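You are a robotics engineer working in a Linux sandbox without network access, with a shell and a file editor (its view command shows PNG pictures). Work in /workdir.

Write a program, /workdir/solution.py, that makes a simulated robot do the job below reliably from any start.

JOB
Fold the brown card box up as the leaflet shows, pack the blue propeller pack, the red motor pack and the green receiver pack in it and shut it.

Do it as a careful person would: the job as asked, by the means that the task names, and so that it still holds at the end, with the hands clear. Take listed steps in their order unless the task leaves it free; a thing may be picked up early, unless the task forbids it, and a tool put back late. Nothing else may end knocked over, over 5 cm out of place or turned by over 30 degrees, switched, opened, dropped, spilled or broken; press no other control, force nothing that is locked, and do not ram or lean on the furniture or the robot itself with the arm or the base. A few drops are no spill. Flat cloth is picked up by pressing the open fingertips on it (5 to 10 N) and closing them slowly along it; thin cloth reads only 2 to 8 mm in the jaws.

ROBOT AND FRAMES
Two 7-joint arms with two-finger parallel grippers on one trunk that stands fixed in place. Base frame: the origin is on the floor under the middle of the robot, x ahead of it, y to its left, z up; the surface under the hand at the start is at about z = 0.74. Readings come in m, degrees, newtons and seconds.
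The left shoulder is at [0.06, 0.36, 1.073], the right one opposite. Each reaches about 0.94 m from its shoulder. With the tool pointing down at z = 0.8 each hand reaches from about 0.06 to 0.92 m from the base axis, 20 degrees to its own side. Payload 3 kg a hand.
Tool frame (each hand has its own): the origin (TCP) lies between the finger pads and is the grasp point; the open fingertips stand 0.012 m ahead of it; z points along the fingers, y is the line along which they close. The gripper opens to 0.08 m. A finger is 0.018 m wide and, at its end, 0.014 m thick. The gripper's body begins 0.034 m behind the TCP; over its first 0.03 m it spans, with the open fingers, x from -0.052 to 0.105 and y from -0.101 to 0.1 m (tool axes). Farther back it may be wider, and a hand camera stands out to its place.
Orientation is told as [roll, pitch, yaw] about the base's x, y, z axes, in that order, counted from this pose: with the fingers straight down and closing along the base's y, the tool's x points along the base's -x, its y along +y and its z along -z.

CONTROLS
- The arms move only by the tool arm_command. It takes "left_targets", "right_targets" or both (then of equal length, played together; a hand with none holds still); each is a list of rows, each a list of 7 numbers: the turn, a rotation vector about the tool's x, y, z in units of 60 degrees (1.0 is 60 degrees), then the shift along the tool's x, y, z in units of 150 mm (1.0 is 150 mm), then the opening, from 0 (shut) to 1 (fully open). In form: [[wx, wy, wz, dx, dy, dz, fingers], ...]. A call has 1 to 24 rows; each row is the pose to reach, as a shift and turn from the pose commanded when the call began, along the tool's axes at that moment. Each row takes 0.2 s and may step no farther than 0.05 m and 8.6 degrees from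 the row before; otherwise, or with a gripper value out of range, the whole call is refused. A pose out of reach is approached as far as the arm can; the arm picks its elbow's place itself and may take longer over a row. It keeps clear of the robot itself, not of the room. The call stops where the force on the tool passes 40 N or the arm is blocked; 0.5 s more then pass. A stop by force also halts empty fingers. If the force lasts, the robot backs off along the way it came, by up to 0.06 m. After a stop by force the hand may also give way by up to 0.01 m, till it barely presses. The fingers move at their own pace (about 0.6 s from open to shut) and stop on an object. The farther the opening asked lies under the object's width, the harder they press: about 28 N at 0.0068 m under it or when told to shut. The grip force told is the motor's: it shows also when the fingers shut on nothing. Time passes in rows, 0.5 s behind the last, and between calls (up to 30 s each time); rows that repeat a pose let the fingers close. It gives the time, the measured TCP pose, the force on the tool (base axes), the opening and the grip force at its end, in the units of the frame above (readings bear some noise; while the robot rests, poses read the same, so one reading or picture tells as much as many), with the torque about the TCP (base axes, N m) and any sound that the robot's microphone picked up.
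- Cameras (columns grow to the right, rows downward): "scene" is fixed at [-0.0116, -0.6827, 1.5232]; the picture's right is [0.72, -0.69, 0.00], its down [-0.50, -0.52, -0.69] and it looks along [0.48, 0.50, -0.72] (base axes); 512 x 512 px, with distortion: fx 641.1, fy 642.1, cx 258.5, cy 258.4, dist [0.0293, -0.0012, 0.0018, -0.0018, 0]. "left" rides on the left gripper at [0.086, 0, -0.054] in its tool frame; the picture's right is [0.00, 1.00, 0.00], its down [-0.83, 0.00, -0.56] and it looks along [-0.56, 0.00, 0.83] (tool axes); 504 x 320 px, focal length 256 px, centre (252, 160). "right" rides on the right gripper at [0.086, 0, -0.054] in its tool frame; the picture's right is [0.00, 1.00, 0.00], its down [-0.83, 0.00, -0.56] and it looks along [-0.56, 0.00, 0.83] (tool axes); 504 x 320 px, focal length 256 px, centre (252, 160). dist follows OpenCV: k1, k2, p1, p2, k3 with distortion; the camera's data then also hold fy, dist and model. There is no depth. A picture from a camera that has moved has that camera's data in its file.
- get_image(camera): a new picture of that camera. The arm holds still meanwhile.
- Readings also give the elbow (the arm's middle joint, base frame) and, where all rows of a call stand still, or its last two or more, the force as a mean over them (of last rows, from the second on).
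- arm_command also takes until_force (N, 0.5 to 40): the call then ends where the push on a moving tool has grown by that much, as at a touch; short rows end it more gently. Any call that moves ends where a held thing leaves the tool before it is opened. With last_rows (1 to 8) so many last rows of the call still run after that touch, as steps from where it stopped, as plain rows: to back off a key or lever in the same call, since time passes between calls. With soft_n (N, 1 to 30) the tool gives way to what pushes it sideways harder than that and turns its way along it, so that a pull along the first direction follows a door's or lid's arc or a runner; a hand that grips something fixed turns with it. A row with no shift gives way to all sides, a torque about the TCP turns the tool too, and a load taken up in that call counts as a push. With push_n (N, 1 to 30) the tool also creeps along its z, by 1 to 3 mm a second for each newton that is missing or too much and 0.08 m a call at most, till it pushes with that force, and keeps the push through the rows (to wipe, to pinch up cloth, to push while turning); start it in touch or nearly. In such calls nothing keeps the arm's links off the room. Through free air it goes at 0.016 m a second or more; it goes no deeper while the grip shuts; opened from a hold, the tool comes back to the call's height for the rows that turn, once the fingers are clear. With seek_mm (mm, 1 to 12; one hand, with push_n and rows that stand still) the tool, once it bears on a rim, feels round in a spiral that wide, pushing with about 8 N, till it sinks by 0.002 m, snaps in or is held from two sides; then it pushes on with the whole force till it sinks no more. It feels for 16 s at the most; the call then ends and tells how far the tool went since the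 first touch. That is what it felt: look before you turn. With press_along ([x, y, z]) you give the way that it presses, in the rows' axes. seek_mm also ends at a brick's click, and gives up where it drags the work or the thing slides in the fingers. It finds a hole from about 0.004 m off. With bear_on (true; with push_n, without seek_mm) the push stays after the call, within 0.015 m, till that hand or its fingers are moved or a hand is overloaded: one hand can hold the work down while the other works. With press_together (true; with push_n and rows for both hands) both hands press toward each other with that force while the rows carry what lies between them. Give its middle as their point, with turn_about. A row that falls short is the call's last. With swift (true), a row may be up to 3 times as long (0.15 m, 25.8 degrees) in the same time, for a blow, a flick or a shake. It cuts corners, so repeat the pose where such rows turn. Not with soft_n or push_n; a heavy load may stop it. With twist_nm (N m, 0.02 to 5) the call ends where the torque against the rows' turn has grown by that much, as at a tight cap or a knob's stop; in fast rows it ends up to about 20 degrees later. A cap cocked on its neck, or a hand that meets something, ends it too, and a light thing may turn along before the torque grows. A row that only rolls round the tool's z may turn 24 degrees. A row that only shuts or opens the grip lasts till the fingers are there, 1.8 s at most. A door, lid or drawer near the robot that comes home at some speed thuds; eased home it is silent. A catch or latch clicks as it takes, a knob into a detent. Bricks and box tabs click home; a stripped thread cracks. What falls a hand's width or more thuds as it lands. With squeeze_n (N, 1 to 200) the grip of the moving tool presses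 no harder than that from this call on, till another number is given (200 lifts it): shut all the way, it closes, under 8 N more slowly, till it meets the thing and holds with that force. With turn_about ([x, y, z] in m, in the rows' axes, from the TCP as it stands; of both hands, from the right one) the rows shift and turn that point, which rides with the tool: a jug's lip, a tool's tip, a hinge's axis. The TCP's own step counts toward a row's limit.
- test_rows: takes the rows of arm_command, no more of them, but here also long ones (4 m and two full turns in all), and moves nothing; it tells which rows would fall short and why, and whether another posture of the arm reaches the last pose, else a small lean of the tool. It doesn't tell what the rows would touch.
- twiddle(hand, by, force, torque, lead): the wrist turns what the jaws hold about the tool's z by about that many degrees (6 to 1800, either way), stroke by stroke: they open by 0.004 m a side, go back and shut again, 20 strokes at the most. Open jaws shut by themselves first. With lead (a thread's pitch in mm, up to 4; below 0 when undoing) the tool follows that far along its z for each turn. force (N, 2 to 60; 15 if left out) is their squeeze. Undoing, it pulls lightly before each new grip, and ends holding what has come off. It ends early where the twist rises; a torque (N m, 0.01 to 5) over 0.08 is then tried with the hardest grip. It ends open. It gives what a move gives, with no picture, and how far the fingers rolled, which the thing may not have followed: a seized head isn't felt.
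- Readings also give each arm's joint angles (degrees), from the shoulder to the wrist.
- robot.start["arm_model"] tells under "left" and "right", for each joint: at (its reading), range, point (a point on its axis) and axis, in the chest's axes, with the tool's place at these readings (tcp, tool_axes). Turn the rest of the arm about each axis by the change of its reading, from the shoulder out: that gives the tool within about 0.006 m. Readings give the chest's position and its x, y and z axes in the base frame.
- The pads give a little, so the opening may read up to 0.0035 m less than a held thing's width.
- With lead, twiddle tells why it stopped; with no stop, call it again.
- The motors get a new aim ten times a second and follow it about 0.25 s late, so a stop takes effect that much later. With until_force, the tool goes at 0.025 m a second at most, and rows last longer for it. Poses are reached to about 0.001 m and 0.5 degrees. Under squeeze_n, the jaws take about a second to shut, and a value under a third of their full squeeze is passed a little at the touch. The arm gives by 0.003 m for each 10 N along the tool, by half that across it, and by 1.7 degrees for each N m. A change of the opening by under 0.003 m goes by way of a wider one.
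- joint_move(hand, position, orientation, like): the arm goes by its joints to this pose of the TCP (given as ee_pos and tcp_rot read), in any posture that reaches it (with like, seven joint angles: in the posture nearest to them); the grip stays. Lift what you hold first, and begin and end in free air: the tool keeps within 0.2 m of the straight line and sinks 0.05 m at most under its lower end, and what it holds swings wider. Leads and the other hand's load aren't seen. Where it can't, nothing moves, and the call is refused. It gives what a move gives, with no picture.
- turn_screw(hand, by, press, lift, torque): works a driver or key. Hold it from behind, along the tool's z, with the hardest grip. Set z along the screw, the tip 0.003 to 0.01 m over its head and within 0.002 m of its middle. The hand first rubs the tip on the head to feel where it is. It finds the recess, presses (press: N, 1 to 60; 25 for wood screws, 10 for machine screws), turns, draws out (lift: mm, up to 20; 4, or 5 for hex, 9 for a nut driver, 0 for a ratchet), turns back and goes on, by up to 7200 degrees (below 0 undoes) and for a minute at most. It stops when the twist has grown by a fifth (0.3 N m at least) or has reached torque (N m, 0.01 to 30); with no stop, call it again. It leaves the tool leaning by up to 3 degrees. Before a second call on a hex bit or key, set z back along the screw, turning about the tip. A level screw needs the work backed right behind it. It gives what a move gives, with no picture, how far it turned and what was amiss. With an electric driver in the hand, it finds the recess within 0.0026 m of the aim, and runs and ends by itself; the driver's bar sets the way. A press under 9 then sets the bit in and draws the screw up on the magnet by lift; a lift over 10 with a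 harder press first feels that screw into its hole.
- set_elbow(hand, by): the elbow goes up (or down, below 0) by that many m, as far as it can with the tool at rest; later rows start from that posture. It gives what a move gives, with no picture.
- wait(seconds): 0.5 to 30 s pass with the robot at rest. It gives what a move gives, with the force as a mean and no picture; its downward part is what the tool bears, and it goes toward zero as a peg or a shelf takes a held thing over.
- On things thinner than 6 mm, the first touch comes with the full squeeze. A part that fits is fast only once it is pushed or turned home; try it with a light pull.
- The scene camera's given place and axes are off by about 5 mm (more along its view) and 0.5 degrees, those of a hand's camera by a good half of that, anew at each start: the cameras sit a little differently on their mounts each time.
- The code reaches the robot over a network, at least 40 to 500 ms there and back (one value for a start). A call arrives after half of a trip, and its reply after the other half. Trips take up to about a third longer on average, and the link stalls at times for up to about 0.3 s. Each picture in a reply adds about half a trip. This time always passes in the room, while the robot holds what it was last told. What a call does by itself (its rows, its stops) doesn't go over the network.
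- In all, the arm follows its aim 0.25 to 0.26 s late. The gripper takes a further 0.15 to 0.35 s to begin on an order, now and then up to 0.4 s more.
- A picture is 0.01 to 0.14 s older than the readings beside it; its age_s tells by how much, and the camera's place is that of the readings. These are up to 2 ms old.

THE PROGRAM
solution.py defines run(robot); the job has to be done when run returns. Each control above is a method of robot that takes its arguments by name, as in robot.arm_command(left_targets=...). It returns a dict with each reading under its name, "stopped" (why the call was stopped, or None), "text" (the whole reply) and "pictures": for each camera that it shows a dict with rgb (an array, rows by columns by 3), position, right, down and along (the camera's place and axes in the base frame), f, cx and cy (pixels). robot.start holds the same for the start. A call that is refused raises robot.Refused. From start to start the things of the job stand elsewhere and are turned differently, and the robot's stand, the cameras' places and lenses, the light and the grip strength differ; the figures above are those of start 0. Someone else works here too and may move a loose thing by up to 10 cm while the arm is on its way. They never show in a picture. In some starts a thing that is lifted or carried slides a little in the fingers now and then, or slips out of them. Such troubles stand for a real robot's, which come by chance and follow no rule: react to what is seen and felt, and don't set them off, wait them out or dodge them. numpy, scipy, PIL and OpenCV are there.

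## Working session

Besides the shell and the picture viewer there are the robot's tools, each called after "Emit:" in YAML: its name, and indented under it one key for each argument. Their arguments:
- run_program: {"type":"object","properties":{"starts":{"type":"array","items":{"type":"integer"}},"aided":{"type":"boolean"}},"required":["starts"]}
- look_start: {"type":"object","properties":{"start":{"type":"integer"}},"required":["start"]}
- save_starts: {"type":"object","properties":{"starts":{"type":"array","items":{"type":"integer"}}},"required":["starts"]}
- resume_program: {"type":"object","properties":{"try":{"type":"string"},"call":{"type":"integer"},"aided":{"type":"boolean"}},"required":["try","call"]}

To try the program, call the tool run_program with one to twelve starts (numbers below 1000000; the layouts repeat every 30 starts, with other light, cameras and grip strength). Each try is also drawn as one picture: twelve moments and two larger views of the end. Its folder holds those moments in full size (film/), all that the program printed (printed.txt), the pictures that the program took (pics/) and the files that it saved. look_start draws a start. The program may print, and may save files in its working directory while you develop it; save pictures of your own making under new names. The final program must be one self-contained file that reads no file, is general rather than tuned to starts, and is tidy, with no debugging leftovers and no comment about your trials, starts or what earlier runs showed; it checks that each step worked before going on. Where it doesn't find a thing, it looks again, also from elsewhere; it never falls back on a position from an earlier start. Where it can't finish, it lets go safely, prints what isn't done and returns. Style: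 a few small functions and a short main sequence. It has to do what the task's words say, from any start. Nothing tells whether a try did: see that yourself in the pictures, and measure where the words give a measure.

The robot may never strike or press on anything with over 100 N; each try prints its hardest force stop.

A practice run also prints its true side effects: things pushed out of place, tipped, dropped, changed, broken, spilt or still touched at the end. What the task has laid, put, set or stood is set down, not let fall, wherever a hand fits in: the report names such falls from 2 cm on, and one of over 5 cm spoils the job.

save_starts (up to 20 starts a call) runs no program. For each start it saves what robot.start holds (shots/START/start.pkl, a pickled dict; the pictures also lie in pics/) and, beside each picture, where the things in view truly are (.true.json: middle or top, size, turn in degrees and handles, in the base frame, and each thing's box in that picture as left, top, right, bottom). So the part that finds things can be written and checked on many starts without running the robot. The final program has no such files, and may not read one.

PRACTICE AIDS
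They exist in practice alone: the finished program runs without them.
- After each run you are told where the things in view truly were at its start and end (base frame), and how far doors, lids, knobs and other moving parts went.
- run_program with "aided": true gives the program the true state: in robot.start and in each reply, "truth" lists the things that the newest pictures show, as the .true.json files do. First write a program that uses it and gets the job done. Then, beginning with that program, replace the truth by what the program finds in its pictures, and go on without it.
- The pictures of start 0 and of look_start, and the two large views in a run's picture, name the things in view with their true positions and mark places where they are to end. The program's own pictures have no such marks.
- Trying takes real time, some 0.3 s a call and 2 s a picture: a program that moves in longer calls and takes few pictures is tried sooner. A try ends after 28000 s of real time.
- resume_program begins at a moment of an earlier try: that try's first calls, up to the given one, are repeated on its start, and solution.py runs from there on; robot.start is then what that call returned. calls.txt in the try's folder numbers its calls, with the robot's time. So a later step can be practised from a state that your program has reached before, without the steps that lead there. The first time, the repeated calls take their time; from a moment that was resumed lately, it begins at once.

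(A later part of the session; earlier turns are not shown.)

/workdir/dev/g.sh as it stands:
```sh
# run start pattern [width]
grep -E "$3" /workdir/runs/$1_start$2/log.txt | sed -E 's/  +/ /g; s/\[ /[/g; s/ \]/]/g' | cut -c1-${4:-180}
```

```bash
cd /workdir && bash dev/g.sh 110 35 "roll_front|lock_front|hold_sides|SEE\[1[3-9]|Trouble|stopped" 230 | head -80
```

```text
SEE[15] box True 0.99 [426.8 -139.8 -2.4] err [-0.4 0.6 0.] G[138 318] R[114 235] B[-48 267]
SEE[138] box True 0.92 [415.1 -142.7 -0.9] err [-0.3 -0.1 0.1] FW34/42 wt29/16 iw2/3 G[158 317] R[132 235] B[-29 271]
[140] hold_sides:373 R[3.6 -81.2 45.5] g24.4/0 F[-1 1 19] b[0 0 0]-0 fs=92 FW=42 ns=91 wt=16 iw=3 
[141] roll_front:399 L[-0.7 131.1 92.3] g60.0/0 F[0 1 0] rF[-1 0 19] b[1 0 0]-0 fs=92 FW=79 ns=91 wt=21 iw=5 
[142] roll_front:400 L[0.6 68.7 57.5] g60.1/1 F[2 -2 2] rF[-1 0 19] b[1 0 0]-0 fs=92 FW=90 ns=91 wt=70 iw=18 
[143] roll_front:401 L[0.2 71.8 14.3] g36.4/1 F[0 -2 2] rF[-1 0 19] b[1 0 0]-0 fs=92 FW=89 ns=92 wt=98 iw=49 
[144] roll_front:402 L[0.7 82.9 18.6] g9.1/39 F[0 2 0] R[2.7 -82.6 47.8] g27.0/0 F[0 0 7] b[1 0 0]-0 t1 fs=92 FW=90 ns=90 wt=70 iw=110 
[145] roll_front:404 R[2.4 -82.1 69.6] g27.2/0 F[1 0 0] b[1 0 2]-0 fs=92 FW=90 ns=90 wt=70 iw=110 
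SEE[150] box True 0.97 [416.2 -111.5 -0.8] err [-0.5 0.4 0.] FW47/49 wt79/46 iw20/56 fs68/67 ns68/67 G[158 285] R[132 203] B[-29 240]
[152] hold_sides:373 R[0.2 -82.4 45.1] g24.7/3 F[-1 0 22] b[1 0 0]-0 fs=92 FW=49 ns=92 wt=46 iw=56 
[153] roll_front:399 L[-0.7 130.5 90.7] g59.5/0 F[0 0 0] rF[0 -1 21] b[1 0 0]-0 fs=92 FW=49 ns=92 wt=46 iw=56 
[154] roll_front:400 L[0.3 68.9 55.6] g59.5/0 F[0 0 1] rF[0 0 20] b[1 0 0]-0 fs=92 FW=47 ns=92 wt=53 iw=60 
[155] roll_front:401 L[1.2 70.5 52.4] g40.8/0 F[-1 0 0] rF[-1 0 6] b[1 0 0]-0 fs=91 FW=49 ns=92 wt=63 iw=58 ['stopped in row 6 (left hand): the force on the tool passed its limit at 40 N (the readings are from after the stop); the
[156] roll_front:401 lF[0 0 3] rF[-1 0 6] b[1 0 0]-0 fs=91 FW=47 ns=92 wt=63 iw=59 
[157] roll_front:401 L[1.6 70.8 51.3] g41.4/0 F[0 0 6] R[1.8 -83.9 46.2] g23.8/0 F[1 1 7] b[2 -1 0]-0 fs=91 FW=47 ns=91 wt=65 iw=57 ['stopped in row 6 (left hand): the force on the tool passed its limit at 41 N (the readings are f
[158] roll_front:401 lF[0 1 4] rF[-1 0 8] b[2 -1 0]-0 fs=91 FW=46 ns=91 wt=64 iw=58 
[159] roll_front:401 L[3.9 72.5 49.4] g36.7/2 F[1 2 7] R[2.1 -84.5 46.4] g23.8/0 F[0 1 5] b[3 -7 0]-0 fs=91 fbe=98 FW=40 ns=91 wt=68 nbe=99 iw=55 ['stopped in row 8 (left hand): the force on the tool passed its limit at 47 N (the 
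[160] roll_front:401 lF[1 1 7] rF[-1 1 5] b[3 -7 0]-0 fs=91 fbe=99 FW=39 ns=91 wt=68 nbe=99 iw=57 
While trying to lock the front wall: a move was stopped: stopped in row 8 (left hand): the force on the tool passed its limit at 47 N (the readings are from after the stop); the commanded pose is now the measured one
SEE[165] box True 0.95 [418.6 -118.7 -1.2] err [-0.5 -0.1 0.] FW39/40 wt86/51 iw22/58 fs67/66 ns67 G[154 294] R[128 211] B[-33 246]
```

```bash
cd /workdir && wc -l src/*.py && cat src/fold.py
```

```text
   23 src/aided.py
   74 src/debug.py
  360 src/fold.py
  311 src/main.py
  170 src/motion.py
   43 src/scan.py
   12 src/t1.py
   34 src/t10.py
    9 src/t11.py
   13 src/t2.py
   21 src/t3.py
   21 src/t4.py
   31 src/t5.py
    8 src/t6.py
    2 src/t7.py
   14 src/t8.py
    9 src/t9.py
    8 src/tr.py
  321 src/vision.py
 1484 total

# ---------------------------------------------------------------- folding

CARD, WALL, SIDE_X, WALL_Y, EAR_Y = 3.0, 51.0, 71.5, 86.5, 83.3
INNER_Y, LID, WING_X, WING, FLAP = 144.4, 162.9, 67.2, 43.3, 43.2
ACROSS = {"left": -90, "right": 90}
AWAY = {"left": 1, "right": -1}
OTHER = {"left": "right", "right": "left"}
LANE = {"left": 100, "right": -190}
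SIDES, ENDS = ((1, "far"), (-1, "near")), ((1, "front"), (-1, "back"))
SHOULDER = {"left": (60, 360), "right": (60, -360)}
HIGH, GIVE, STARTED = 170.0, 0.37, 13
LEAFLET, TABLE_LEFT, TABLE_BACK = 420.0, 392.0, 185.0


def fingertips(pose):
    return pose.place + 12 * pose.axes[:, 2]


def level(pose, height):
    """The pose straight over or under this one with the fingertips at that height."""
    return pose._replace(place=pose.place + (0, 0, TABLE + height - fingertips(pose)[2]), pace=45)


def raised(pose, height):
    return max(pose._replace(pace=45), level(pose, height), key=lambda choice: choice.place[2])


def drawn_in(box, pose):
    """The pose brought toward the robot till the wrist may rise without meeting the shelf over the table's back."""
    return pose._replace(place=pose.place - (max(0, pose.place[0] - box.origin[0] - 130), 0, 0))


def travel(arms, box, height=CLEAR, **goals):
    """Brings the hands up, apart and over their new poses, so that they only turn where they are clear of each other."""
    def aside(hand, pose):
        x, y, z = box.local(pose.place)
        return pose._replace(place=box.point(np.clip(x, -20, 80), AWAY[hand] * max(AWAY[hand] * y, abs(LANE[hand])), z))

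    paths = {}
    for hand, goal in goals.items():
        low, goal = raised(arms.aim[hand], CLEAR), raised(goal, height)
        start = raised(drawn_in(box, low), height)
        paths[hand] = [arms.shifted(hand, (0, 0, 8), pace=8), low, drawn_in(box, low), start, aside(hand, start), aside(hand, goal), goal]
    arms.both(**paths)


def pinning(spot, z=CARD, gap=80, lean=-22):
    """The pose that touches the card at `spot` and height z, with the wrist leaning out of the way."""
    return spot.tip(0, 0, z + 0.15 * abs(lean), 0, gap, (lean, 0))


def pin(arms, box, hand, touch, ready, force=(0, 0, 28), height=CLEAR):
    """Presses the box down at the pose `touch` till that hand bears `force`, while the other hand comes over the pose `ready`."""
    travel(arms, box, height, **{hand: touch, OTHER[hand]: ready})
    steps = ((25, 45), (4, 11), (-1, 1.3), (-GIVE * (force[2] - 7), 2.5))
    arms.go(hand, *[touch._replace(place=touch.place + (0, 0, z), pace=pace) for z, pace in steps], rest=2)
    for _ in range(4):
        excess = arms.force(hand) - force
        if (np.abs(excess) > (4, 4, 2.5)).any():
            arms.go(hand, arms.shifted(hand, GIVE * np.clip(excess, -10, 10) * (0.8, 0.8, 1)), rest=2)


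def pin_end(arms, box, hand, y, ready, force=28, height=CLEAR, **how):
    pin(arms, box, hand, pinning(box.sub(0, y, ACROSS[hand]), **how), ready, (-2, 0, force), height)


def lowered(pose):
    return [pose._replace(place=pose.place + (0, 0, z), pace=pace) for z, pace in ((18, 45), (4, 8), (0, 2))]


def square_blank(arms, box, goal):
    """Pushes the flat blank sideways to `goal` by its edges, with one finger at each end."""
    front, back = (np.sign(goal.local(box.point(0, y))[0]) for y in (158, -325))
    choices = [(69, -325, 0)] if back > 0 else [(-69, -325, 25), (-130, -105, 25)][:1 if box.fold["near side"] > STARTED else 2]
    spots = {"left": (front * (SIDE_X + 9), 158, -24 * (goal.local(box.point(0, 158))[0] > 40)),
             "right": max(choices, key=lambda spot: np.linalg.norm(box.point(*spot[:2])[:2] - SHOULDER["right"]))}
    starts = {hand: box.tip(x + 9 * np.sign(x), y + 5 * AWAY[hand], 1.5 + 0.155 * abs(lean), lean=(lean, 0))
              for hand, (x, y, lean) in spots.items()}
    travel(arms, box, **starts)
    arms.both(**{hand: lowered(start) for hand, start in starts.items()})
    arms.both(**{hand: [goal.tip(x, y, 1.5 + 0.155 * abs(lean), lean=(lean, 0), pace=8)] for hand, (x, y, lean) in spots.items()})


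def shove_blank(arms, box, way):
    """Pushes the flat blank lengthwise by the end of its flap."""
    def fingers(y, z):
        return box.tip(0, y - WALL_Y - WALL - LID - FLAP, z, ACROSS["right"], 60, (0, -4), (-9, 0), 12)

    travel(arms, box, left=box.tip(0, 200, HIGH), right=fingers(-10, 0))
    arms.go("right", *lowered(fingers(-10, 2.5)), rest=1)
    height = 2.5
    for y in (*np.linspace(-6, way, 2 + int(way / 30)), way - 8):
        height += np.clip(max(TABLE + 1.3 - fingertips(arms.pose("right"))[2], GIVE * (arms.force("right")[2] - 3)), -1.5, 1.5)
        arms.go("right", fingers(y, height), rest=1)


def lift_edge(arms, hand, hinge, finger, length, force):
    """Slides a fingertip up to a flat panel's free edge, pushes it toward its crease and lifts it by friction.

    `finger` makes a pose of the tip's distance from the crease and its height.  Tells whether the edge was felt up to the top.
    """
    def go(*steps):
        poses = [finger(x, z)._replace(pace=pace) for x, z, pace in steps]
        arms.go(hand, *[pose._replace(place=pose.place + (0, 0, low)) for pose in poses], rest=2)
        return arms.force(hand) @ hinge.axes

    depth, low = -7.5, 1.5
    push, _, bearing = go((length + 6, 20, 45), (length + 6, 3, 8), (length + 6, 0, 1.5))
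    while push < force:
        depth, low = depth + 1.5, low + np.clip(max(GIVE * (bearing - 2.5), TABLE + 0.8 - fingertips(arms.pose(hand))[2]), -1.5, 1.5)
        if depth > 22:
            raise Trouble("the card's edge was not felt")
        push, _, bearing = go((length - depth, 0, 1.5))
    arc = [polar(length, tilt) - (depth - np.interp(tilt, (20, 50), (0, push / 3.5 - 2)), 0) for tilt in np.linspace(3, 50, 14)]
    return go(*[(x, z, 40) for x, z in arc])[0] > 3


def crack(arms, box, hand, touch, hinge, yaw, length, force):
    """Starts a fold with the side of the shut fingers while the other hand pins the card, and tells whether it was felt to give."""
    def finger(x, z):
        return hinge.tip(x, 0, z, yaw, 0, (np.clip(z / 2 - 4, -2, 12), 0), (polar(9, yaw)[0], 0), 6)

    pin(arms, box, OTHER[hand], touch, finger(length + 6, 0), hinge.axes @ (-force / 3, 0, 30))
    felt = lift_edge(arms, hand, hinge, finger, length, force)
    arms.go(hand, *[finger(*polar(length, tilt) - (0, 2)) for tilt in np.linspace(50, 15, 7)], finger(length + 8, 10))
    return felt


def crack_across(arms, box, side, x, y, length):
    """Starts a fold at the far or the near side, pinning the card in line with the push."""
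    if side > 0:
        return crack(arms, box, "right", pinning(box.sub(-35, y + 25), lean=-20), box.sub(x, y - 20), 0, length, 16)
    return crack(arms, box, "left", pinning(box.sub(35, y - 25), lean=25), box.sub(-x, y + 20, 180), 180, length, 16)


def crease(arms, box, hand, touch, side, hinge, y, length, angle, lean=0):
    """Folds a started panel at one side over to `angle` with a finger's pad, and lets it spring back."""
    def pad(x, z, pace=40):
        return box.tip(side * (hinge + x - 25), y, z + 0.15 * lean, ACROSS[hand], 50, (0, lean * AWAY[hand]), pace=pace)

    def pushing(tilt, pace=8):
        along = polar(length - 1.2, tilt) - (0, 10.8) if tilt < 90 else polar(length - 12, tilt)
        return pad(*along + polar(CARD / 2, tilt - 90) + (0, CARD / 2), pace)

    pin(arms, box, OTHER[hand], touch, pad(length + 5, 0))
    arms.go(hand, pad(length + 5, 26), pad(length + 5, 7, 8))
    for part in np.array_split(np.arange(angle, 16, -8)[::-1], 2):
        arms.go(hand, *[pushing(tilt) for tilt in part], rest=1)
    arms.go(hand, pad(12, length - 8, 12), pad(12, 70))


def start_side(arms, box, side):
    return crack_across(arms, box, side, SIDE_X, 0, WALL)


def fold_side(arms, box, side):
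    crease(arms, box, "left", pinning(box.sub(0, -155, ACROSS["right"])), side, SIDE_X, 20, WALL, 130)


def fold_ear(arms, box, side, end):
    """Sweeps one ear round and then pinches it toward its side wall, so that it comes to rest square."""
    def jaws(x, y, gap, z=35, pace=40):
        return box.tip(side * x, end * y, z, ACROSS[hand], gap, (0, 10 * AWAY[hand]), pace=pace)

    def behind(angle, z=35):
        hinge, radius = np.interp(angle, (110, 130), (78, SIDE_X)), np.interp(angle, (25, 70), (48, 40))
        along, facing = polar(1, 90 + angle), polar(1, angle)
        x, y = (hinge, EAR_Y) + radius * along + (CARD / 2 + np.abs(facing) @ (7, 9)) * facing
        gap = np.interp(angle, (35, 88, 108, 128, 145, 165), (0, 60, 60, 46, 33, 20))
        return jaws(x + 7 + gap / 2, y, gap, z)

    hand, pinned = ("left", -155) if end > 0 else ("left", -250) if side < 0 else ("right", 177)
    pin_end(arms, box, OTHER[hand], pinned, jaws(117, 131, 0))
    arms.go(hand, jaws(117, 131, 0, pace=20), jaws(97, 131, 0, pace=10), *map(behind, (5, 20, 35, *np.linspace(41, 88, 9))), rest=2)
    arms.go(hand, *map(behind, np.linspace(94, 160, 12)), *[jaws(68, 47, gap) for gap in (20, 20, 15)], rest=2)
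    arms.go(hand, *map(behind, np.linspace(155, 85, 8)), behind(85), behind(85, z=85))


def raise_front(arms, box):
    """Stands the front wall up by its far edge and lets it spring back."""
    def finger(y, z, lean=(0, 0), pace=8):
        return box.tip(0, y, z, ACROSS["left"], 0, lean, (-9, 0), pace)

    def around(radius, angle, lower=0):
        lean = np.interp(angle, (15, 45), (0, 24)), np.interp(angle, (25, 55, 95), (0, 17, 39))
        return finger(*(WALL_Y, CARD / 2 - lower) + polar(radius, angle), lean, 16)

    crack(arms, box, "left", pinning(box.sub(0, -26, ACROSS["right"]), lean=-10), box.sub(0, 133, 90), 180, 61, 8)
    arms.go("left", finger(199, 7), finger(187, 10), *[around(np.interp(a, (15, 25, 40), (102, 98, 97)), a, 12) for a in range(17, 56, 3)], rest=1)
    arms.go("left", *[around(86, a) for a in range(54, 100, 5)], rest=1)
    arms.go("left", *[around(88, a) for a in (85, 70, 55)], finger(160, 60, (22, 16), 16), finger(186, 60, (18, 12), 16), finger(190, 110, (18, 8), 16))


def on_ears(box, angle, over=0, pace=4):
    """The right hand's pose on the two back ears when the side walls stand at that angle."""
    x, z = polar(42, angle) + polar(45, angle + 90)
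    return box.tip(0, -84, z + over - np.interp(angle, (60, 90), (1.5, 3)), ACROSS["right"], 2 * (SIDE_X + x - 14), (0, -20), pace=pace)


def hold_sides(arms, box):
    """Draws both back ears down and together till the side walls stand upright."""
    arms.go("right", on_ears(box, 60, 16, 15), *[on_ears(box, angle) for angle in np.linspace(60, 90.5, 14)], rest=3)
    _, y, z = box.local(fingertips(arms.pose("right")))
    if arms.force("right")[2] < 6 or abs(z - 0.36 * (y + EAR_Y) - 45.4) > 2.5:
        raise Trouble("the side walls did not come upright")


def roll_front(arms, box):
    """Rolls the front wall over the ears and pinches its two halves together, while the right hand holds the side walls."""
    def jaws(inner, outer, z, pace=8):
        return box.tip(0, (inner + outer) / 2, z, 0, outer - inner, pace=pace)

    def leading(y, z, pace=8):
        return jaws(y + 14, y + 74, z, pace)

    def closing(*steps):
        return [jaws(*step) for step in steps for _ in range(2)]

    def trailing(y, z, gap, lean, pace=8):
        return box.tip(0, y, z, 0, gap, (0, lean), (0, gap / 2), pace)

    travel(arms, box, 110, left=leading(190, 0), right=on_ears(box, 60))
    hold_sides(arms, box)
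    if box.fold["inner wall"] > 35:
        arms.go("left", trailing(150, 80, 80, 35, 30), trailing(135, 28, 80, 35, 15),
                *[trailing(*p) for p in ((120, 30, 80, 35), (100, 35, 76, 33), (89, 40, 62, 28), (92, 45, 55, 10))], rest=1)
    else:
        arms.go("left", leading(190, 52, 20), *[leading(*(WALL_Y, CARD / 2) + polar(max(89, 105 - a / 4), a)) for a in range(34, 91, 7)], rest=1)
        arms.go("left", *[leading(*p) for p in ((75, 90), (62, 89), (50, 87), (40, 83), (31, 76), (26, 68), (25, 61), (25, 56))], rest=1)
    arms.go("left", *closing((41.5, 95, 48), (45, 93, 41), (50, 91, 35), (54, 90, 28), (54, 90, 20), (54, 90, 12)), rest=2)
    arms.both(left=closing((59, 90, 12), (64, 90, 13), (69, 90, 15), (74, 90, 17), (78, 89, 19), (EAR_Y - 2, EAR_Y + 2, 19)),
              right=[on_ears(box, 90.5, 3), on_ears(box, 88.5, 5.5)], rest=2)
    arms.go("right", on_ears(box, 88.5, 30, 8))


def lock_front(arms, box):
    """Rolls the front wall in and presses on it with the palm till both tabs click; the fingers' opening steers the tabs to their slots."""
    def press(gap, z):
        z = max(z, fingertips(arms.pose("left"))[2] - TABLE - 9)
        arms.move(left=[box.tip(0, EAR_Y, z, 0, gap, pace=2)], rest=3)

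    roll_front(arms, box)
    for steps in (((8.6, 18), (8.6, 4), (8.6, -1)), ((13, 11), (4, 12), (7.8, 12), (7.8, 4), (7.8, -1)),
                  ((13, 11), (10, 6), (6, 5), (0, 4), (9, -1))) * 2:
        for step in steps:
            if arms.clicks < 2:
                press(*step)
    press(28, 8)
    if arms.clicks < 2:
        raise Trouble("the front wall's tabs did not click home")


def slide(arms, box, goal):
    """Draws the tray to `goal` by its front wall."""
    def jaws(frame, gap, pace=40):
        return frame.tip(0, EAR_Y, 30, 0, gap, pace=pace)

    travel(arms, box, left=jaws(box, 36))
    arms.go("left", jaws(box, 36, 15))
    if not 5 < arms.grip("left", 0, 15) < 16:
        raise Trouble("the front wall is not in the fingers")
    arms.go("left", jaws(goal, 0, 12), rest=2)
    arms.grip("left", 36)


def start_wing(arms, box, side):
    return crack_across(arms, box, side, WING_X, -236, WING)


def fold_wing(arms, box, side):
    if side > 0:
        crease(arms, box, "right", pinning(box.sub(0, -81, ACROSS["left"]), 49, lean=-18), 1, WING_X, -255, WING, 177, 15)
    else:
        crease(arms, box, "left", pinning(box.sub(0, -330, ACROSS["right"]), gap=70), -1, WING_X, -215, WING, 177, 17)


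def lid_point(wall, lid, along, across=0):
    """Where (y, z) a point of the lid is, with the back wall and the lid folded by these angles."""
    y, z = (WALL_Y, CARD / 2) + polar(WALL, wall) + polar(along, wall + lid) + polar(across, wall + lid + 90)
    return -y, z


def lift_lid(arms, box):
    """Lifts the lid off the table by its far wing."""
    def jaws(angle, gap, across=14, pace=15):
        return box.tip(WING_X, *lid_point(angle, 0, 125, across), ACROSS["right"], gap, (0, angle - 20), pace=pace)

    pin_end(arms, box, "left", 76, jaws(0, 40), 26, z=54, lean=-30)
    arms.go("right", jaws(0, 40), rest=1)
    if not 1 < arms.grip("right", 0, 12) < 6:
        raise Trouble("the wing is not in the fingers")
    arms.go("right", *[jaws(angle, 0) for angle in (*range(4, 61, 4), 52, 44, 36, 28, 20)], rest=1)
    arms.grip("right", 30)
    arms.go("right", jaws(20, 30, CLEAR, 30))


def raise_back(arms, box):
    """Takes the flap between the fingers, stands the back wall up by it and then creases it."""
    def fork(wall, lid, flap, heading, gap=6, out=-14, pace=15):
        y, z = lid_point(wall, lid, LID + polar(28, flap)[0], polar(28, flap)[1]) + polar(out, 180 - heading)
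        return box.tip(30, y, z, 0, gap, (0, heading - 90), pace=pace)

    def turned(wall, lid, heading, **how):
        return fork(wall, lid, heading - wall - lid, heading, **how)

    wall, lid, flap = (box.fold[name] for name in ("back wall", "lid", "flap"))
    pin_end(arms, box, "left", 76, fork(wall, lid, flap, 55, 56, 70), 26, 140, z=54, lean=-36)
    arms.go("right", fork(wall, lid, flap, 55, 56, 70, 40), fork(wall, lid, flap, 55, 56), rest=1)
    arms.go("right", *[fork(wall + (45 - wall) * k, lid + (8 - lid) * k, flap, 55, 56 - 50 * k) for k in np.linspace(0, 1, 12)], rest=2)
    arms.go("right", *[turned(a, 10, max(55, a - 5)) for a in np.linspace(48, 92, 12)], rest=2)
    arms.go("right", *[turned(a, 8, 87 + (92 - a) * 0.62) for a in np.linspace(88, 24, 12)], rest=2)
    arms.go("right", *[turned(a, 8, 110) for a in (30, 36, 42, 48, 54)], rest=1)
    arms.go("right", *[turned(a, 4, a + 55) for a in (48, 42, 36)], turned(32, 2, 87, gap=50), rest=2)
    arms.go("right", turned(32, 2, 87, gap=50, out=50, pace=30))


def on_lid(box, wall, lid, along=151, across=-CARD / 2, pace=16):
    """The right hand's pose with its fingertips on the outside of the lid."""
    return box.tip(0, *lid_point(wall, lid, along, across), ACROSS["right"], 64, (0, -50), (-9, 0), pace)


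def swing_lid(arms, box):
    """Pushes the lid up and over with the right hand, and holds it ajar."""
    def pushing(swing, *place):
        lid = max(box.fold["lid"], np.interp(swing, (35, 65), (0, 10)), swing - 91)
        return on_lid(box, swing - lid, lid, *place)

    swing = box.fold["back wall"] + box.fold["lid"] - 8
    behind = pushing(swing + 8, 250, 25, 40)
    pin_end(arms, box, "left", 78, behind, 18, 180, z=54, lean=-38)
    arms.go("right", behind, pushing(swing, 215, -CARD / 2, 30), pushing(swing), rest=1)
    arms.go("right", *map(pushing, np.linspace(swing, 133, 24)), rest=1)
    arms.go("left", arms.shifted("left", box.axes @ (0, 8, 10), pace=6), arms.shifted("left", box.axes @ (0, 70, 30), pace=20),
            box.tip(0, 170, 150, 0, 34, (0, 34)))
    arms.go("right", *[pushing(swing)._replace(pace=8) for swing in np.linspace(137, 152, 5)], rest=1)


def tuck_flap(arms, box):
    """Takes the lid over with the left hand, bends the flap in behind the front wall and presses the lid shut."""
    def astride(lid, flap, inner=(-25, -CARD / 2), pace=5):
        """One fingertip's edge is on the flap; the other is at `inner`, told along and into the lid from the flap's crease."""
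        outer = polar(22, flap) + polar(CARD / 2, flap - 90)
        gap, tilt = np.linalg.norm(outer - inner), np.degrees(np.arctan2(*(outer - inner)[::-1]))
        return box.tip(0, *lid_point(90, lid, *outer + (LID, 0)), 0, gap, (0, tilt + lid - 90), (0, gap / 2), pace)

    def pressing(lid, lean, pace=3):
        gap = astride(lid, 106).gap
        return box.tip(0, *lid_point(90, lid, LID - 25, -CARD / 2), 0, gap, (0, lean), (0, -gap / 2), pace)

    def backing(away, z=47, pace=5):
        return box.tip(0, -WALL_Y - away, z, ACROSS["right"], 64, (0, -32), (-9, 0), pace)

    arms.go("left", astride(52, 49, (7, -17.5), 30), astride(62, 52, (-1, -13.5)), rest=1)
    arms.go("right", on_lid(box, 91, 61, 120, -20), backing(20, 117, 30), backing(20, pace=20), backing(0), rest=1)
    arms.go("left", *[astride(62, 52, inner) for inner in ((-3, -17), (-5, -20.5), (-8, -23), (-25, -10))], astride(62, 52), rest=1)
    arms.go("left", *[astride(62 + 3 * k, 52 + 54 * k) for k in np.linspace(0.1, 1, 10)], rest=2)
    arms.go("left", *[astride(lid, 106, pace=3) for lid in (69, 73, 77)], rest=2)
    arms.go("left", pressing(78, 30), pressing(79.5, 24), pressing(82, 10), pressing(85, 0), pressing(89.3, -3, 2), rest=2)
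    arms.both(left=[pressing(80, -3)], right=[backing(15, pace=3)])
```

```bash
cd /workdir && cat src/main.py && cat src/t11.py
```

```text
# ---------------------------------------------------------------- packing

GRIP_Z, CARRY_Z = 10, 76
GRIPPER = vec(*[(x, y, -34) for x in (-30, 30) for y in (-102, -50, 50, 102)], (-52, 0, -70), (105, -20, -40), (105, 20, -40))
Hold = namedtuple("Hold", "shift turn width")


def outline(spot):
    """Points over the rectangle that something covers on the table."""
    return vec(*[spot.point(x * spot.size[0], y * spot.size[1]) for x, y in product(np.linspace(-0.5, 0.5, 5), repeat=2)])


def distances(points, spot):
    """How far each point lies outside of that rectangle."""
    return (np.abs(spot.local(points)[:, :2]) - np.divide(spot.size[:2], 2)).max(axis=1)


def hand_at(spot, hold):
    return spot.sub(hold.shift, 0, hold.turn, (18, hold.width + 46))


def room(eyes, pack, spot, hold):
    """How much room the left hand has when it holds the pack so at that spot."""
    hand = hand_at(spot, hold)
    if not -150 < (hand.yaw + 180) % 360 - 180 < 66:
        return -100
    pose = hand.tip(0, 0, GRIP_Z)
    x, y, z = eyes.leaflet.local(pose.place + GRIPPER @ pose.axes.T).T
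    taken = np.vstack([outline(hand), outline(spot)])
    walls = distances(outline(hand), eyes.box.sub(0, 0, 0, (2 * SIDE_X, 2 * WALL_Y)))
    return min(np.maximum(0.5 * z - 0.866 * x, np.abs(y) - LEAFLET / 2).min(), TABLE_BACK - x.max(),
               np.linalg.norm(pose.place[:2] - SHOULDER["left"]) - 295, max(8 + walls.min(), 4 - walls.max()),
               *[10 + distances(taken, at).min() for other, at in eyes.packs.items() if other != pack])


def best_hold(eyes, pack):
    spot = eyes.packs[pack]
    length, width, _ = spot.size
    holds = [Hold(shift, turn, width) for shift in (0, -length / 4, length / 4) for turn in (0, 180)]
    holds += [Hold(0, turn, length) for turn in (90, -90) if length < 60]
    return max(holds, key=lambda hold: min(20, room(eyes, pack, spot, hold)) - abs(hold.shift) / 4 - hold.width / 8
               - 8 * eyes.hindered[pack, hold.shift, hold.width])


def holds_it(arms, hold):
    return abs(arms.pose("left").gap - hold.width) < 7


def find_pack(arms, eyes, pack):
    """Looks for a pack from high over several parts of the table."""
    beside = max(60, eyes.leaflet.origin[1] + 300 - eyes.box.origin[1])
    for y, lean in ((beside, 10), (beside, 24), (60, 20), (beside + 70, 14)):
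        view = work_line(eyes).tip(20, y, 240, 0, 80, (lean, 0))
        arms.go("left", raised(arms.aim["left"], CARRY_Z + 20), level(view, CARRY_Z + 60), view, rest=1)
        if eyes.see_pack(pack):
            return
    raise Trouble(f"the {pack.name} was not found")


def pick(arms, eyes, pack):
    """Comes over a pack, looks whether it is still there, grips it and lifts it."""
    for _ in range(4):
        spot = eyes.packs[pack]
        over = hand_at(spot, best_hold(eyes, pack)).tip(0, 0, CARRY_Z, gap=80)
        arms.go("left", raised(arms.aim["left"], CARRY_Z), drawn_in(eyes.box, over), over, rest=1)
        if not eyes.see_pack(pack):
            find_pack(arms, eyes, pack)
        if np.linalg.norm(eyes.packs[pack].origin - spot.origin) < 15:
            break
    else:
        raise Trouble(f"the {pack.name} does not keep its place")
    hold = best_hold(eyes, pack)
    hand, gap = hand_at(eyes.packs[pack], hold), min(80, hold.width + 14)
    arms.go("left", *[hand.tip(0, 0, z, gap=gap, pace=pace) for z, pace in ((CARRY_Z, 40), (66, 10), (30, 20))], rest=1)
    if arms.move(left=[hand.tip(0, 0, GRIP_Z, gap=gap, pace=5)], rest=1, until_force=10):
        eyes.hindered[pack, hold.shift, hold.width] += 1
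        raise Trouble(f"the fingers met something on their way round the {pack.name}")
    arms.grip("left", 0)
    if holds_it(arms, hold):
        arms.go("left", level(arms.aim["left"], 36)._replace(pace=10))
    if not holds_it(arms, hold):
        raise Trouble(f"the {pack.name} is not in the fingers")
    return hold


def set_down(arms, eyes, pack, hold, spot, height):
    """Carries the held pack at `height` to the spot, lowers it till it stands, lets go and looks where it is."""
    def at(z, pace):
        return hand_at(spot, hold).tip(0, 0, z, pace=pace)

    arms.go("left", raised(arms.aim["left"], height)._replace(pace=20), at(height, 25), rest=1)
    if not holds_it(arms, hold):
        raise Trouble(f"the {pack.name} slipped out of the fingers")
    arms.move(left=[at(GRIP_Z + 14, 10), at(GRIP_Z - 2, 3)], rest=1, until_force=6)
    arms.grip("left", hold.width + 7)
    arms.go("left", raised(arms.aim["left"], CARRY_Z)._replace(pace=20))
    if not eyes.see_pack(pack):
        find_pack(arms, eyes, pack)


def in_tray(eyes, pack):
    """Whether the pack lies on the tray's floor, clear of the lid's wings and flap and of the room that the next packs need."""
    floor, corners = eyes.box.sub(0, -3, 0, (127, 152)), outline(eyes.packs[pack])
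    needed = [eyes.box.sub(*later.berth, 0, vec(*later.size) + (0, 30, 0)) for later in PACKS[PACKS.index(pack) + 1:]
              if distances(outline(eyes.packs[later]), floor).max() > 0]
    return distances(corners, floor).max() < 0 and all(distances(corners, spot).min() > 0 for spot in needed)


def stow(arms, eyes, pack):
    """Lays a pack in its berth; a long one that had to be taken by its ends goes to the tray's middle first, for a new grip."""
    arms.go("right", eyes.box.tip(40, -350, HIGH + 45, 0, 80, (24, -10)))
    hold = pick(arms, eyes, pack)
    place = pack.berth if hold.width < 50 else (0, 0)
    set_down(arms, eyes, pack, hold, eyes.box.sub(*place, -hold.turn, eyes.packs[pack].size), CARRY_Z)


def in_the_way(spot, lane):
    return any(distances(outline(spot), part).min() < 0 for part in lane)


def put_aside(arms, eyes, pack, lane):
    """Moves a pack to a free spot beside the leaflet where each pack can still be gripped."""
    def ease(spot):
        eyes.packs[pack] = spot
        return sum(min(17, room(eyes, each, at, hold if each == pack else best_hold(eyes, each))) for each, at in eyes.packs.items())

    hold, start = pick(arms, eyes, pack), eyes.packs[pack]
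    spots = [eyes.leaflet.sub(x, y, yaw - hold.turn, start.size)
             for yaw, x, y in product((-90, 0), range(50, -121, -10), range(280, 381, 10))]
    spots = [spot for spot in spots if not in_the_way(spot, lane) and eyes.leaflet.local(outline(spot))[:, 1].max() < TABLE_LEFT]
    eyes.packs[pack] = max(spots, key=ease, default=start)
    set_down(arms, eyes, pack, hold, eyes.packs[pack], CARRY_Z if eyes.box.fold["far side"] > STARTED else 42)


def clear_lane(arms, eyes, goal, parts):
    """Tells whether the box's way to `goal` is free, or else moves a pack out of it; `parts` are the room that the box needs."""
    way = ((eyes.box.toward(goal, 0.5), 44), (goal, 0))
    lane = [frame.sub(0, 0, 0, np.subtract(part, less)) for frame, less in way for part in parts]
    for pack in sorted(PACKS, key=lambda pack: -eyes.packs[pack].origin[0]):
        if in_the_way(eyes.packs[pack], lane):
            put_aside(arms, eyes, pack, lane)
            return False
    return True


# ---------------------------------------------------------------- the job

BLANK_ROOM, TRAY_ROOM = ((275, 312), (205, 456)), ((190, 256),)


def work_line(eyes):
    """The box's place brought onto the line, in front of the leaflet, along which the hands have room all round it."""
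    return Frame(eyes.leaflet.origin[0] - 188, eyes.box.origin[1], 0)


def blank_goal(eyes):
    """Where both arms reach all round the blank, and it needs the least room from the packs."""
    x = work_line(eyes).origin[0]
    corners = np.vstack([outline(spot) for spot in eyes.packs.values()])
    free = min(corners[np.abs(corners[:, 0] - x) < 105, 1], default=1000) - 234
    return Frame(x, max(np.interp(x, (366, 414, 464, 514), (-90, -150, -180, -160)), min(eyes.box.origin[1], free, -20)), 0)


def blank_error(eyes):
    goal = blank_goal(eyes)
    return max(abs(goal.local(eyes.box.point(0, y))[0]) for y in (158, -325)), goal.local(eyes.box.origin)[1]


def blank_placed(eyes):
    (across, along), slack = blank_error(eyes), 3 if eyes.box.fold["far side"] > STARTED else 1
    return eyes.box.fold["front wall"] > 20 or (across < 7 * slack and -12 * slack < along < 8 * slack)


def place_blank(arms, eyes):
    box, goal, (across, along) = eyes.box, blank_goal(eyes), blank_error(eyes)
    if not clear_lane(arms, eyes, goal, BLANK_ROOM):
        return
    if across < 20 and along < -12:
        shove_blank(arms, box, -along)
    else:
        square_blank(arms, box, goal.sub(0, min(along, 0)))


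def tray_goal(eyes):
    """Where both arms reach the lid."""
    x = work_line(eyes).origin[0]
    return Frame(x, max(np.interp(x, (380, 410, 464, 514), (15, -90, -100, -70)), eyes.box.origin[1]), 0)


def tray_placed(eyes):
    error = max(np.linalg.norm(tray_goal(eyes).local(eyes.box.point(0, y)) - (0, y, 0)) for y in (0, -300))
    return eyes.box.fold["back wall"] > 25 or error < (30 if eyes.box.fold["far wing"] > STARTED else 14)


def place_tray(arms, eyes):
    goal = tray_goal(eyes)
    if clear_lane(arms, eyes, goal, TRAY_ROOM):
        slide(arms, eyes.box, goal)


def shut(arms, eyes):
    swing_lid(arms, eyes.box)
    if not eyes.see_box({"back wall": 91, "lid": 61}, ["left"]):
        raise Trouble("the box was not seen with its lid ajar")
    tuck_flap(arms, eyes.box)


Step = namedtuple("Step", "name act done expect tries", defaults=[{}, 3])


def folding(act, args, least, expect):
    """A step that is done once the first panel in `expect` stands at that angle at least."""
    panel = next(iter(expect))
    return Step(f"fold the {panel} to {expect[panel]} degrees", lambda arms, eyes: act(arms, eyes.box, *args),
                lambda eyes: eyes.box.fold[panel] > least, expect)


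TRAY = [Step("lay the blank straight", place_blank, blank_placed, tries=12),
        *[folding(start_side, [side], STARTED, {f"{name} side": 19}) for side, name in SIDES],
        *[folding(fold_side, [side], 50, {f"{name} side": 63}) for side, name in SIDES],
        *[folding(fold_ear, [side, end], 60, {f"{name} {part} ear": 90}) for end, part in ENDS for side, name in SIDES[::-1]],
        folding(raise_front, [], 21, {"front wall": 33, "wall top": 17, "inner wall": 4})]
LOCK = [Step("lock the front wall", lambda arms, eyes: lock_front(arms, eyes.box), lambda eyes: eyes.arms.clicks > 1 and eyes.box.fold["front wall"] > 82,
             {"front wall": 90, "wall top": 85, "inner wall": 95, "far side": 90, "near side": 90}, 2)]
COVER = [Step("draw the tray along", place_tray, tray_placed, tries=7),
         *[folding(start_wing, [side], STARTED, {f"{name} wing": 19}) for side, name in SIDES],
         *[folding(fold_wing, [side], 70, {f"{name} wing": 90}) for side, name in SIDES],
         folding(lift_lid, [], 6, {"back wall": 12}),
         folding(raise_back, [], 25, {"back wall": 33, "flap": 49})]
PACKING = [Step(f"pack the {pack.name}", partial(stow, pack=pack), partial(in_tray, pack=pack), tries=5) for pack in PACKS]
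SHUTTING = [Step("shut the lid", shut, lambda eyes: eyes.box.fold["lid"] > 82, {"back wall": 88, "lid": 91, "flap": 87})]


def let_go(arms):
    """Sets down a pack that is still held, and opens the fingers a little where they hold something."""
    if arms.aim["left"].gap == 0 and arms.pose("left").gap > 14:
        arms.move(left=[level(arms.aim["left"], GRIP_Z - 2)._replace(pace=8)], until_force=6)
    for hand in HANDS:
        gap = arms.pose(hand).gap
        arms.move(**{hand: [arms.shifted(hand, gap=min(80, gap + 14) if gap > 0.8 else 0)]}, rest=1, squeeze_n=200)


def stand_back(arms, eyes, lid_up=False, higher=0):
    """Brings the hands to where their cameras see the whole box."""
    line, (height, view) = work_line(eyes), (HIGH + 20, HIGH + 45) if lid_up else (CLEAR, HIGH)
    travel(arms, line, height, **{hand: line.tip(22, LANE[hand], view + higher, 0, 80, (24, 0)) for hand in HANDS})
    for hand in HANDS:
        arms.unwind(hand)


def look_over(arms, eyes, expect):
    """Stands back and looks at the box, if need be again and from higher up."""
    for higher in (0, 10, 70, 130):
        try:
            stand_back(arms, eyes, max(eyes.box.fold["back wall"], expect.get("back wall", 0)) > 6, higher)
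            if eyes.see_box(expect):
                return
        except Trouble as trouble:
            print(f"While standing back: {trouble}")
    raise Trouble("the box was not found")


def work(arms, eyes, steps):
    """Does the first step that is not done yet and looks at the outcome, unless it was felt, till all are done."""
    tries = Counter()
    while step := next((step for step in steps if not step.done(eyes)), None):
        tries[step.name] += 1
        if tries[step.name] > step.tries:
            raise Trouble(f"could not {step.name}")
        try:
            felt = step.act(arms, eyes)
        except Trouble as trouble:
            print(f"While trying to {step.name}: {trouble}")
            felt = let_go(arms)
        eyes.believe(eyes.folded(step.expect if felt else {}))
        look_over(arms, eyes, {} if felt else step.expect)


def survey(arms, eyes):
    """Finds the things from high up, and then views the blank from two more ways with each hand to set the cameras right."""
    for y in (-60, -10, -110, -60):
        high = {hand: Frame(390, y, 0).tip(0, 1.15 * LANE[hand], 290, 0, 80, (20, 0)) for hand in HANDS}
        arms.both(**{hand: [arms.shifted(hand, (420 - arms.aim[hand].place[0], 0, 0)), high[hand]] for hand in HANDS}, rest=1)
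        if not eyes.find_things(views := eyes.views()):
            continue
        arms.both(**{hand: [work_line(eyes).tip(25, LANE[hand], HIGH - 30, ACROSS[hand], 80)] for hand in HANDS}, rest=1)
        views += eyes.views()
        stand_back(arms, eyes)
        if eyes.find_things(views + eyes.views()):
            break
    else:
        raise Trouble("the blank and the leaflet were not found")
    for pack in PACKS:
        if pack not in eyes.packs:
            find_pack(arms, eyes, pack)


def run(robot):
    arms = Arms(robot)
    eyes = Eyes(arms)
    try:
        survey(arms, eyes)
        for steps in (TRAY, LOCK, COVER, PACKING, SHUTTING):
            work(arms, eyes, steps)
        print("The box is folded, packed and shut.")
    except (Trouble, robot.Refused) as trouble:
        let_go(arms)
        arms.move(**{hand: [raised(arms.aim[hand], CLEAR + 30)] for hand in HANDS})
        print("The job is not finished:", trouble)

COVER=PACKING=SHUTTING=[]
_lock=lock_front
TRIES=[]
def lock_front(arms,box):
    TRIES.append(1)
    if len(TRIES)>1: return _lock(arms,box)
    roll_front(arms,box)
    if arms.clicks<2: raise Trouble("on purpose")
```

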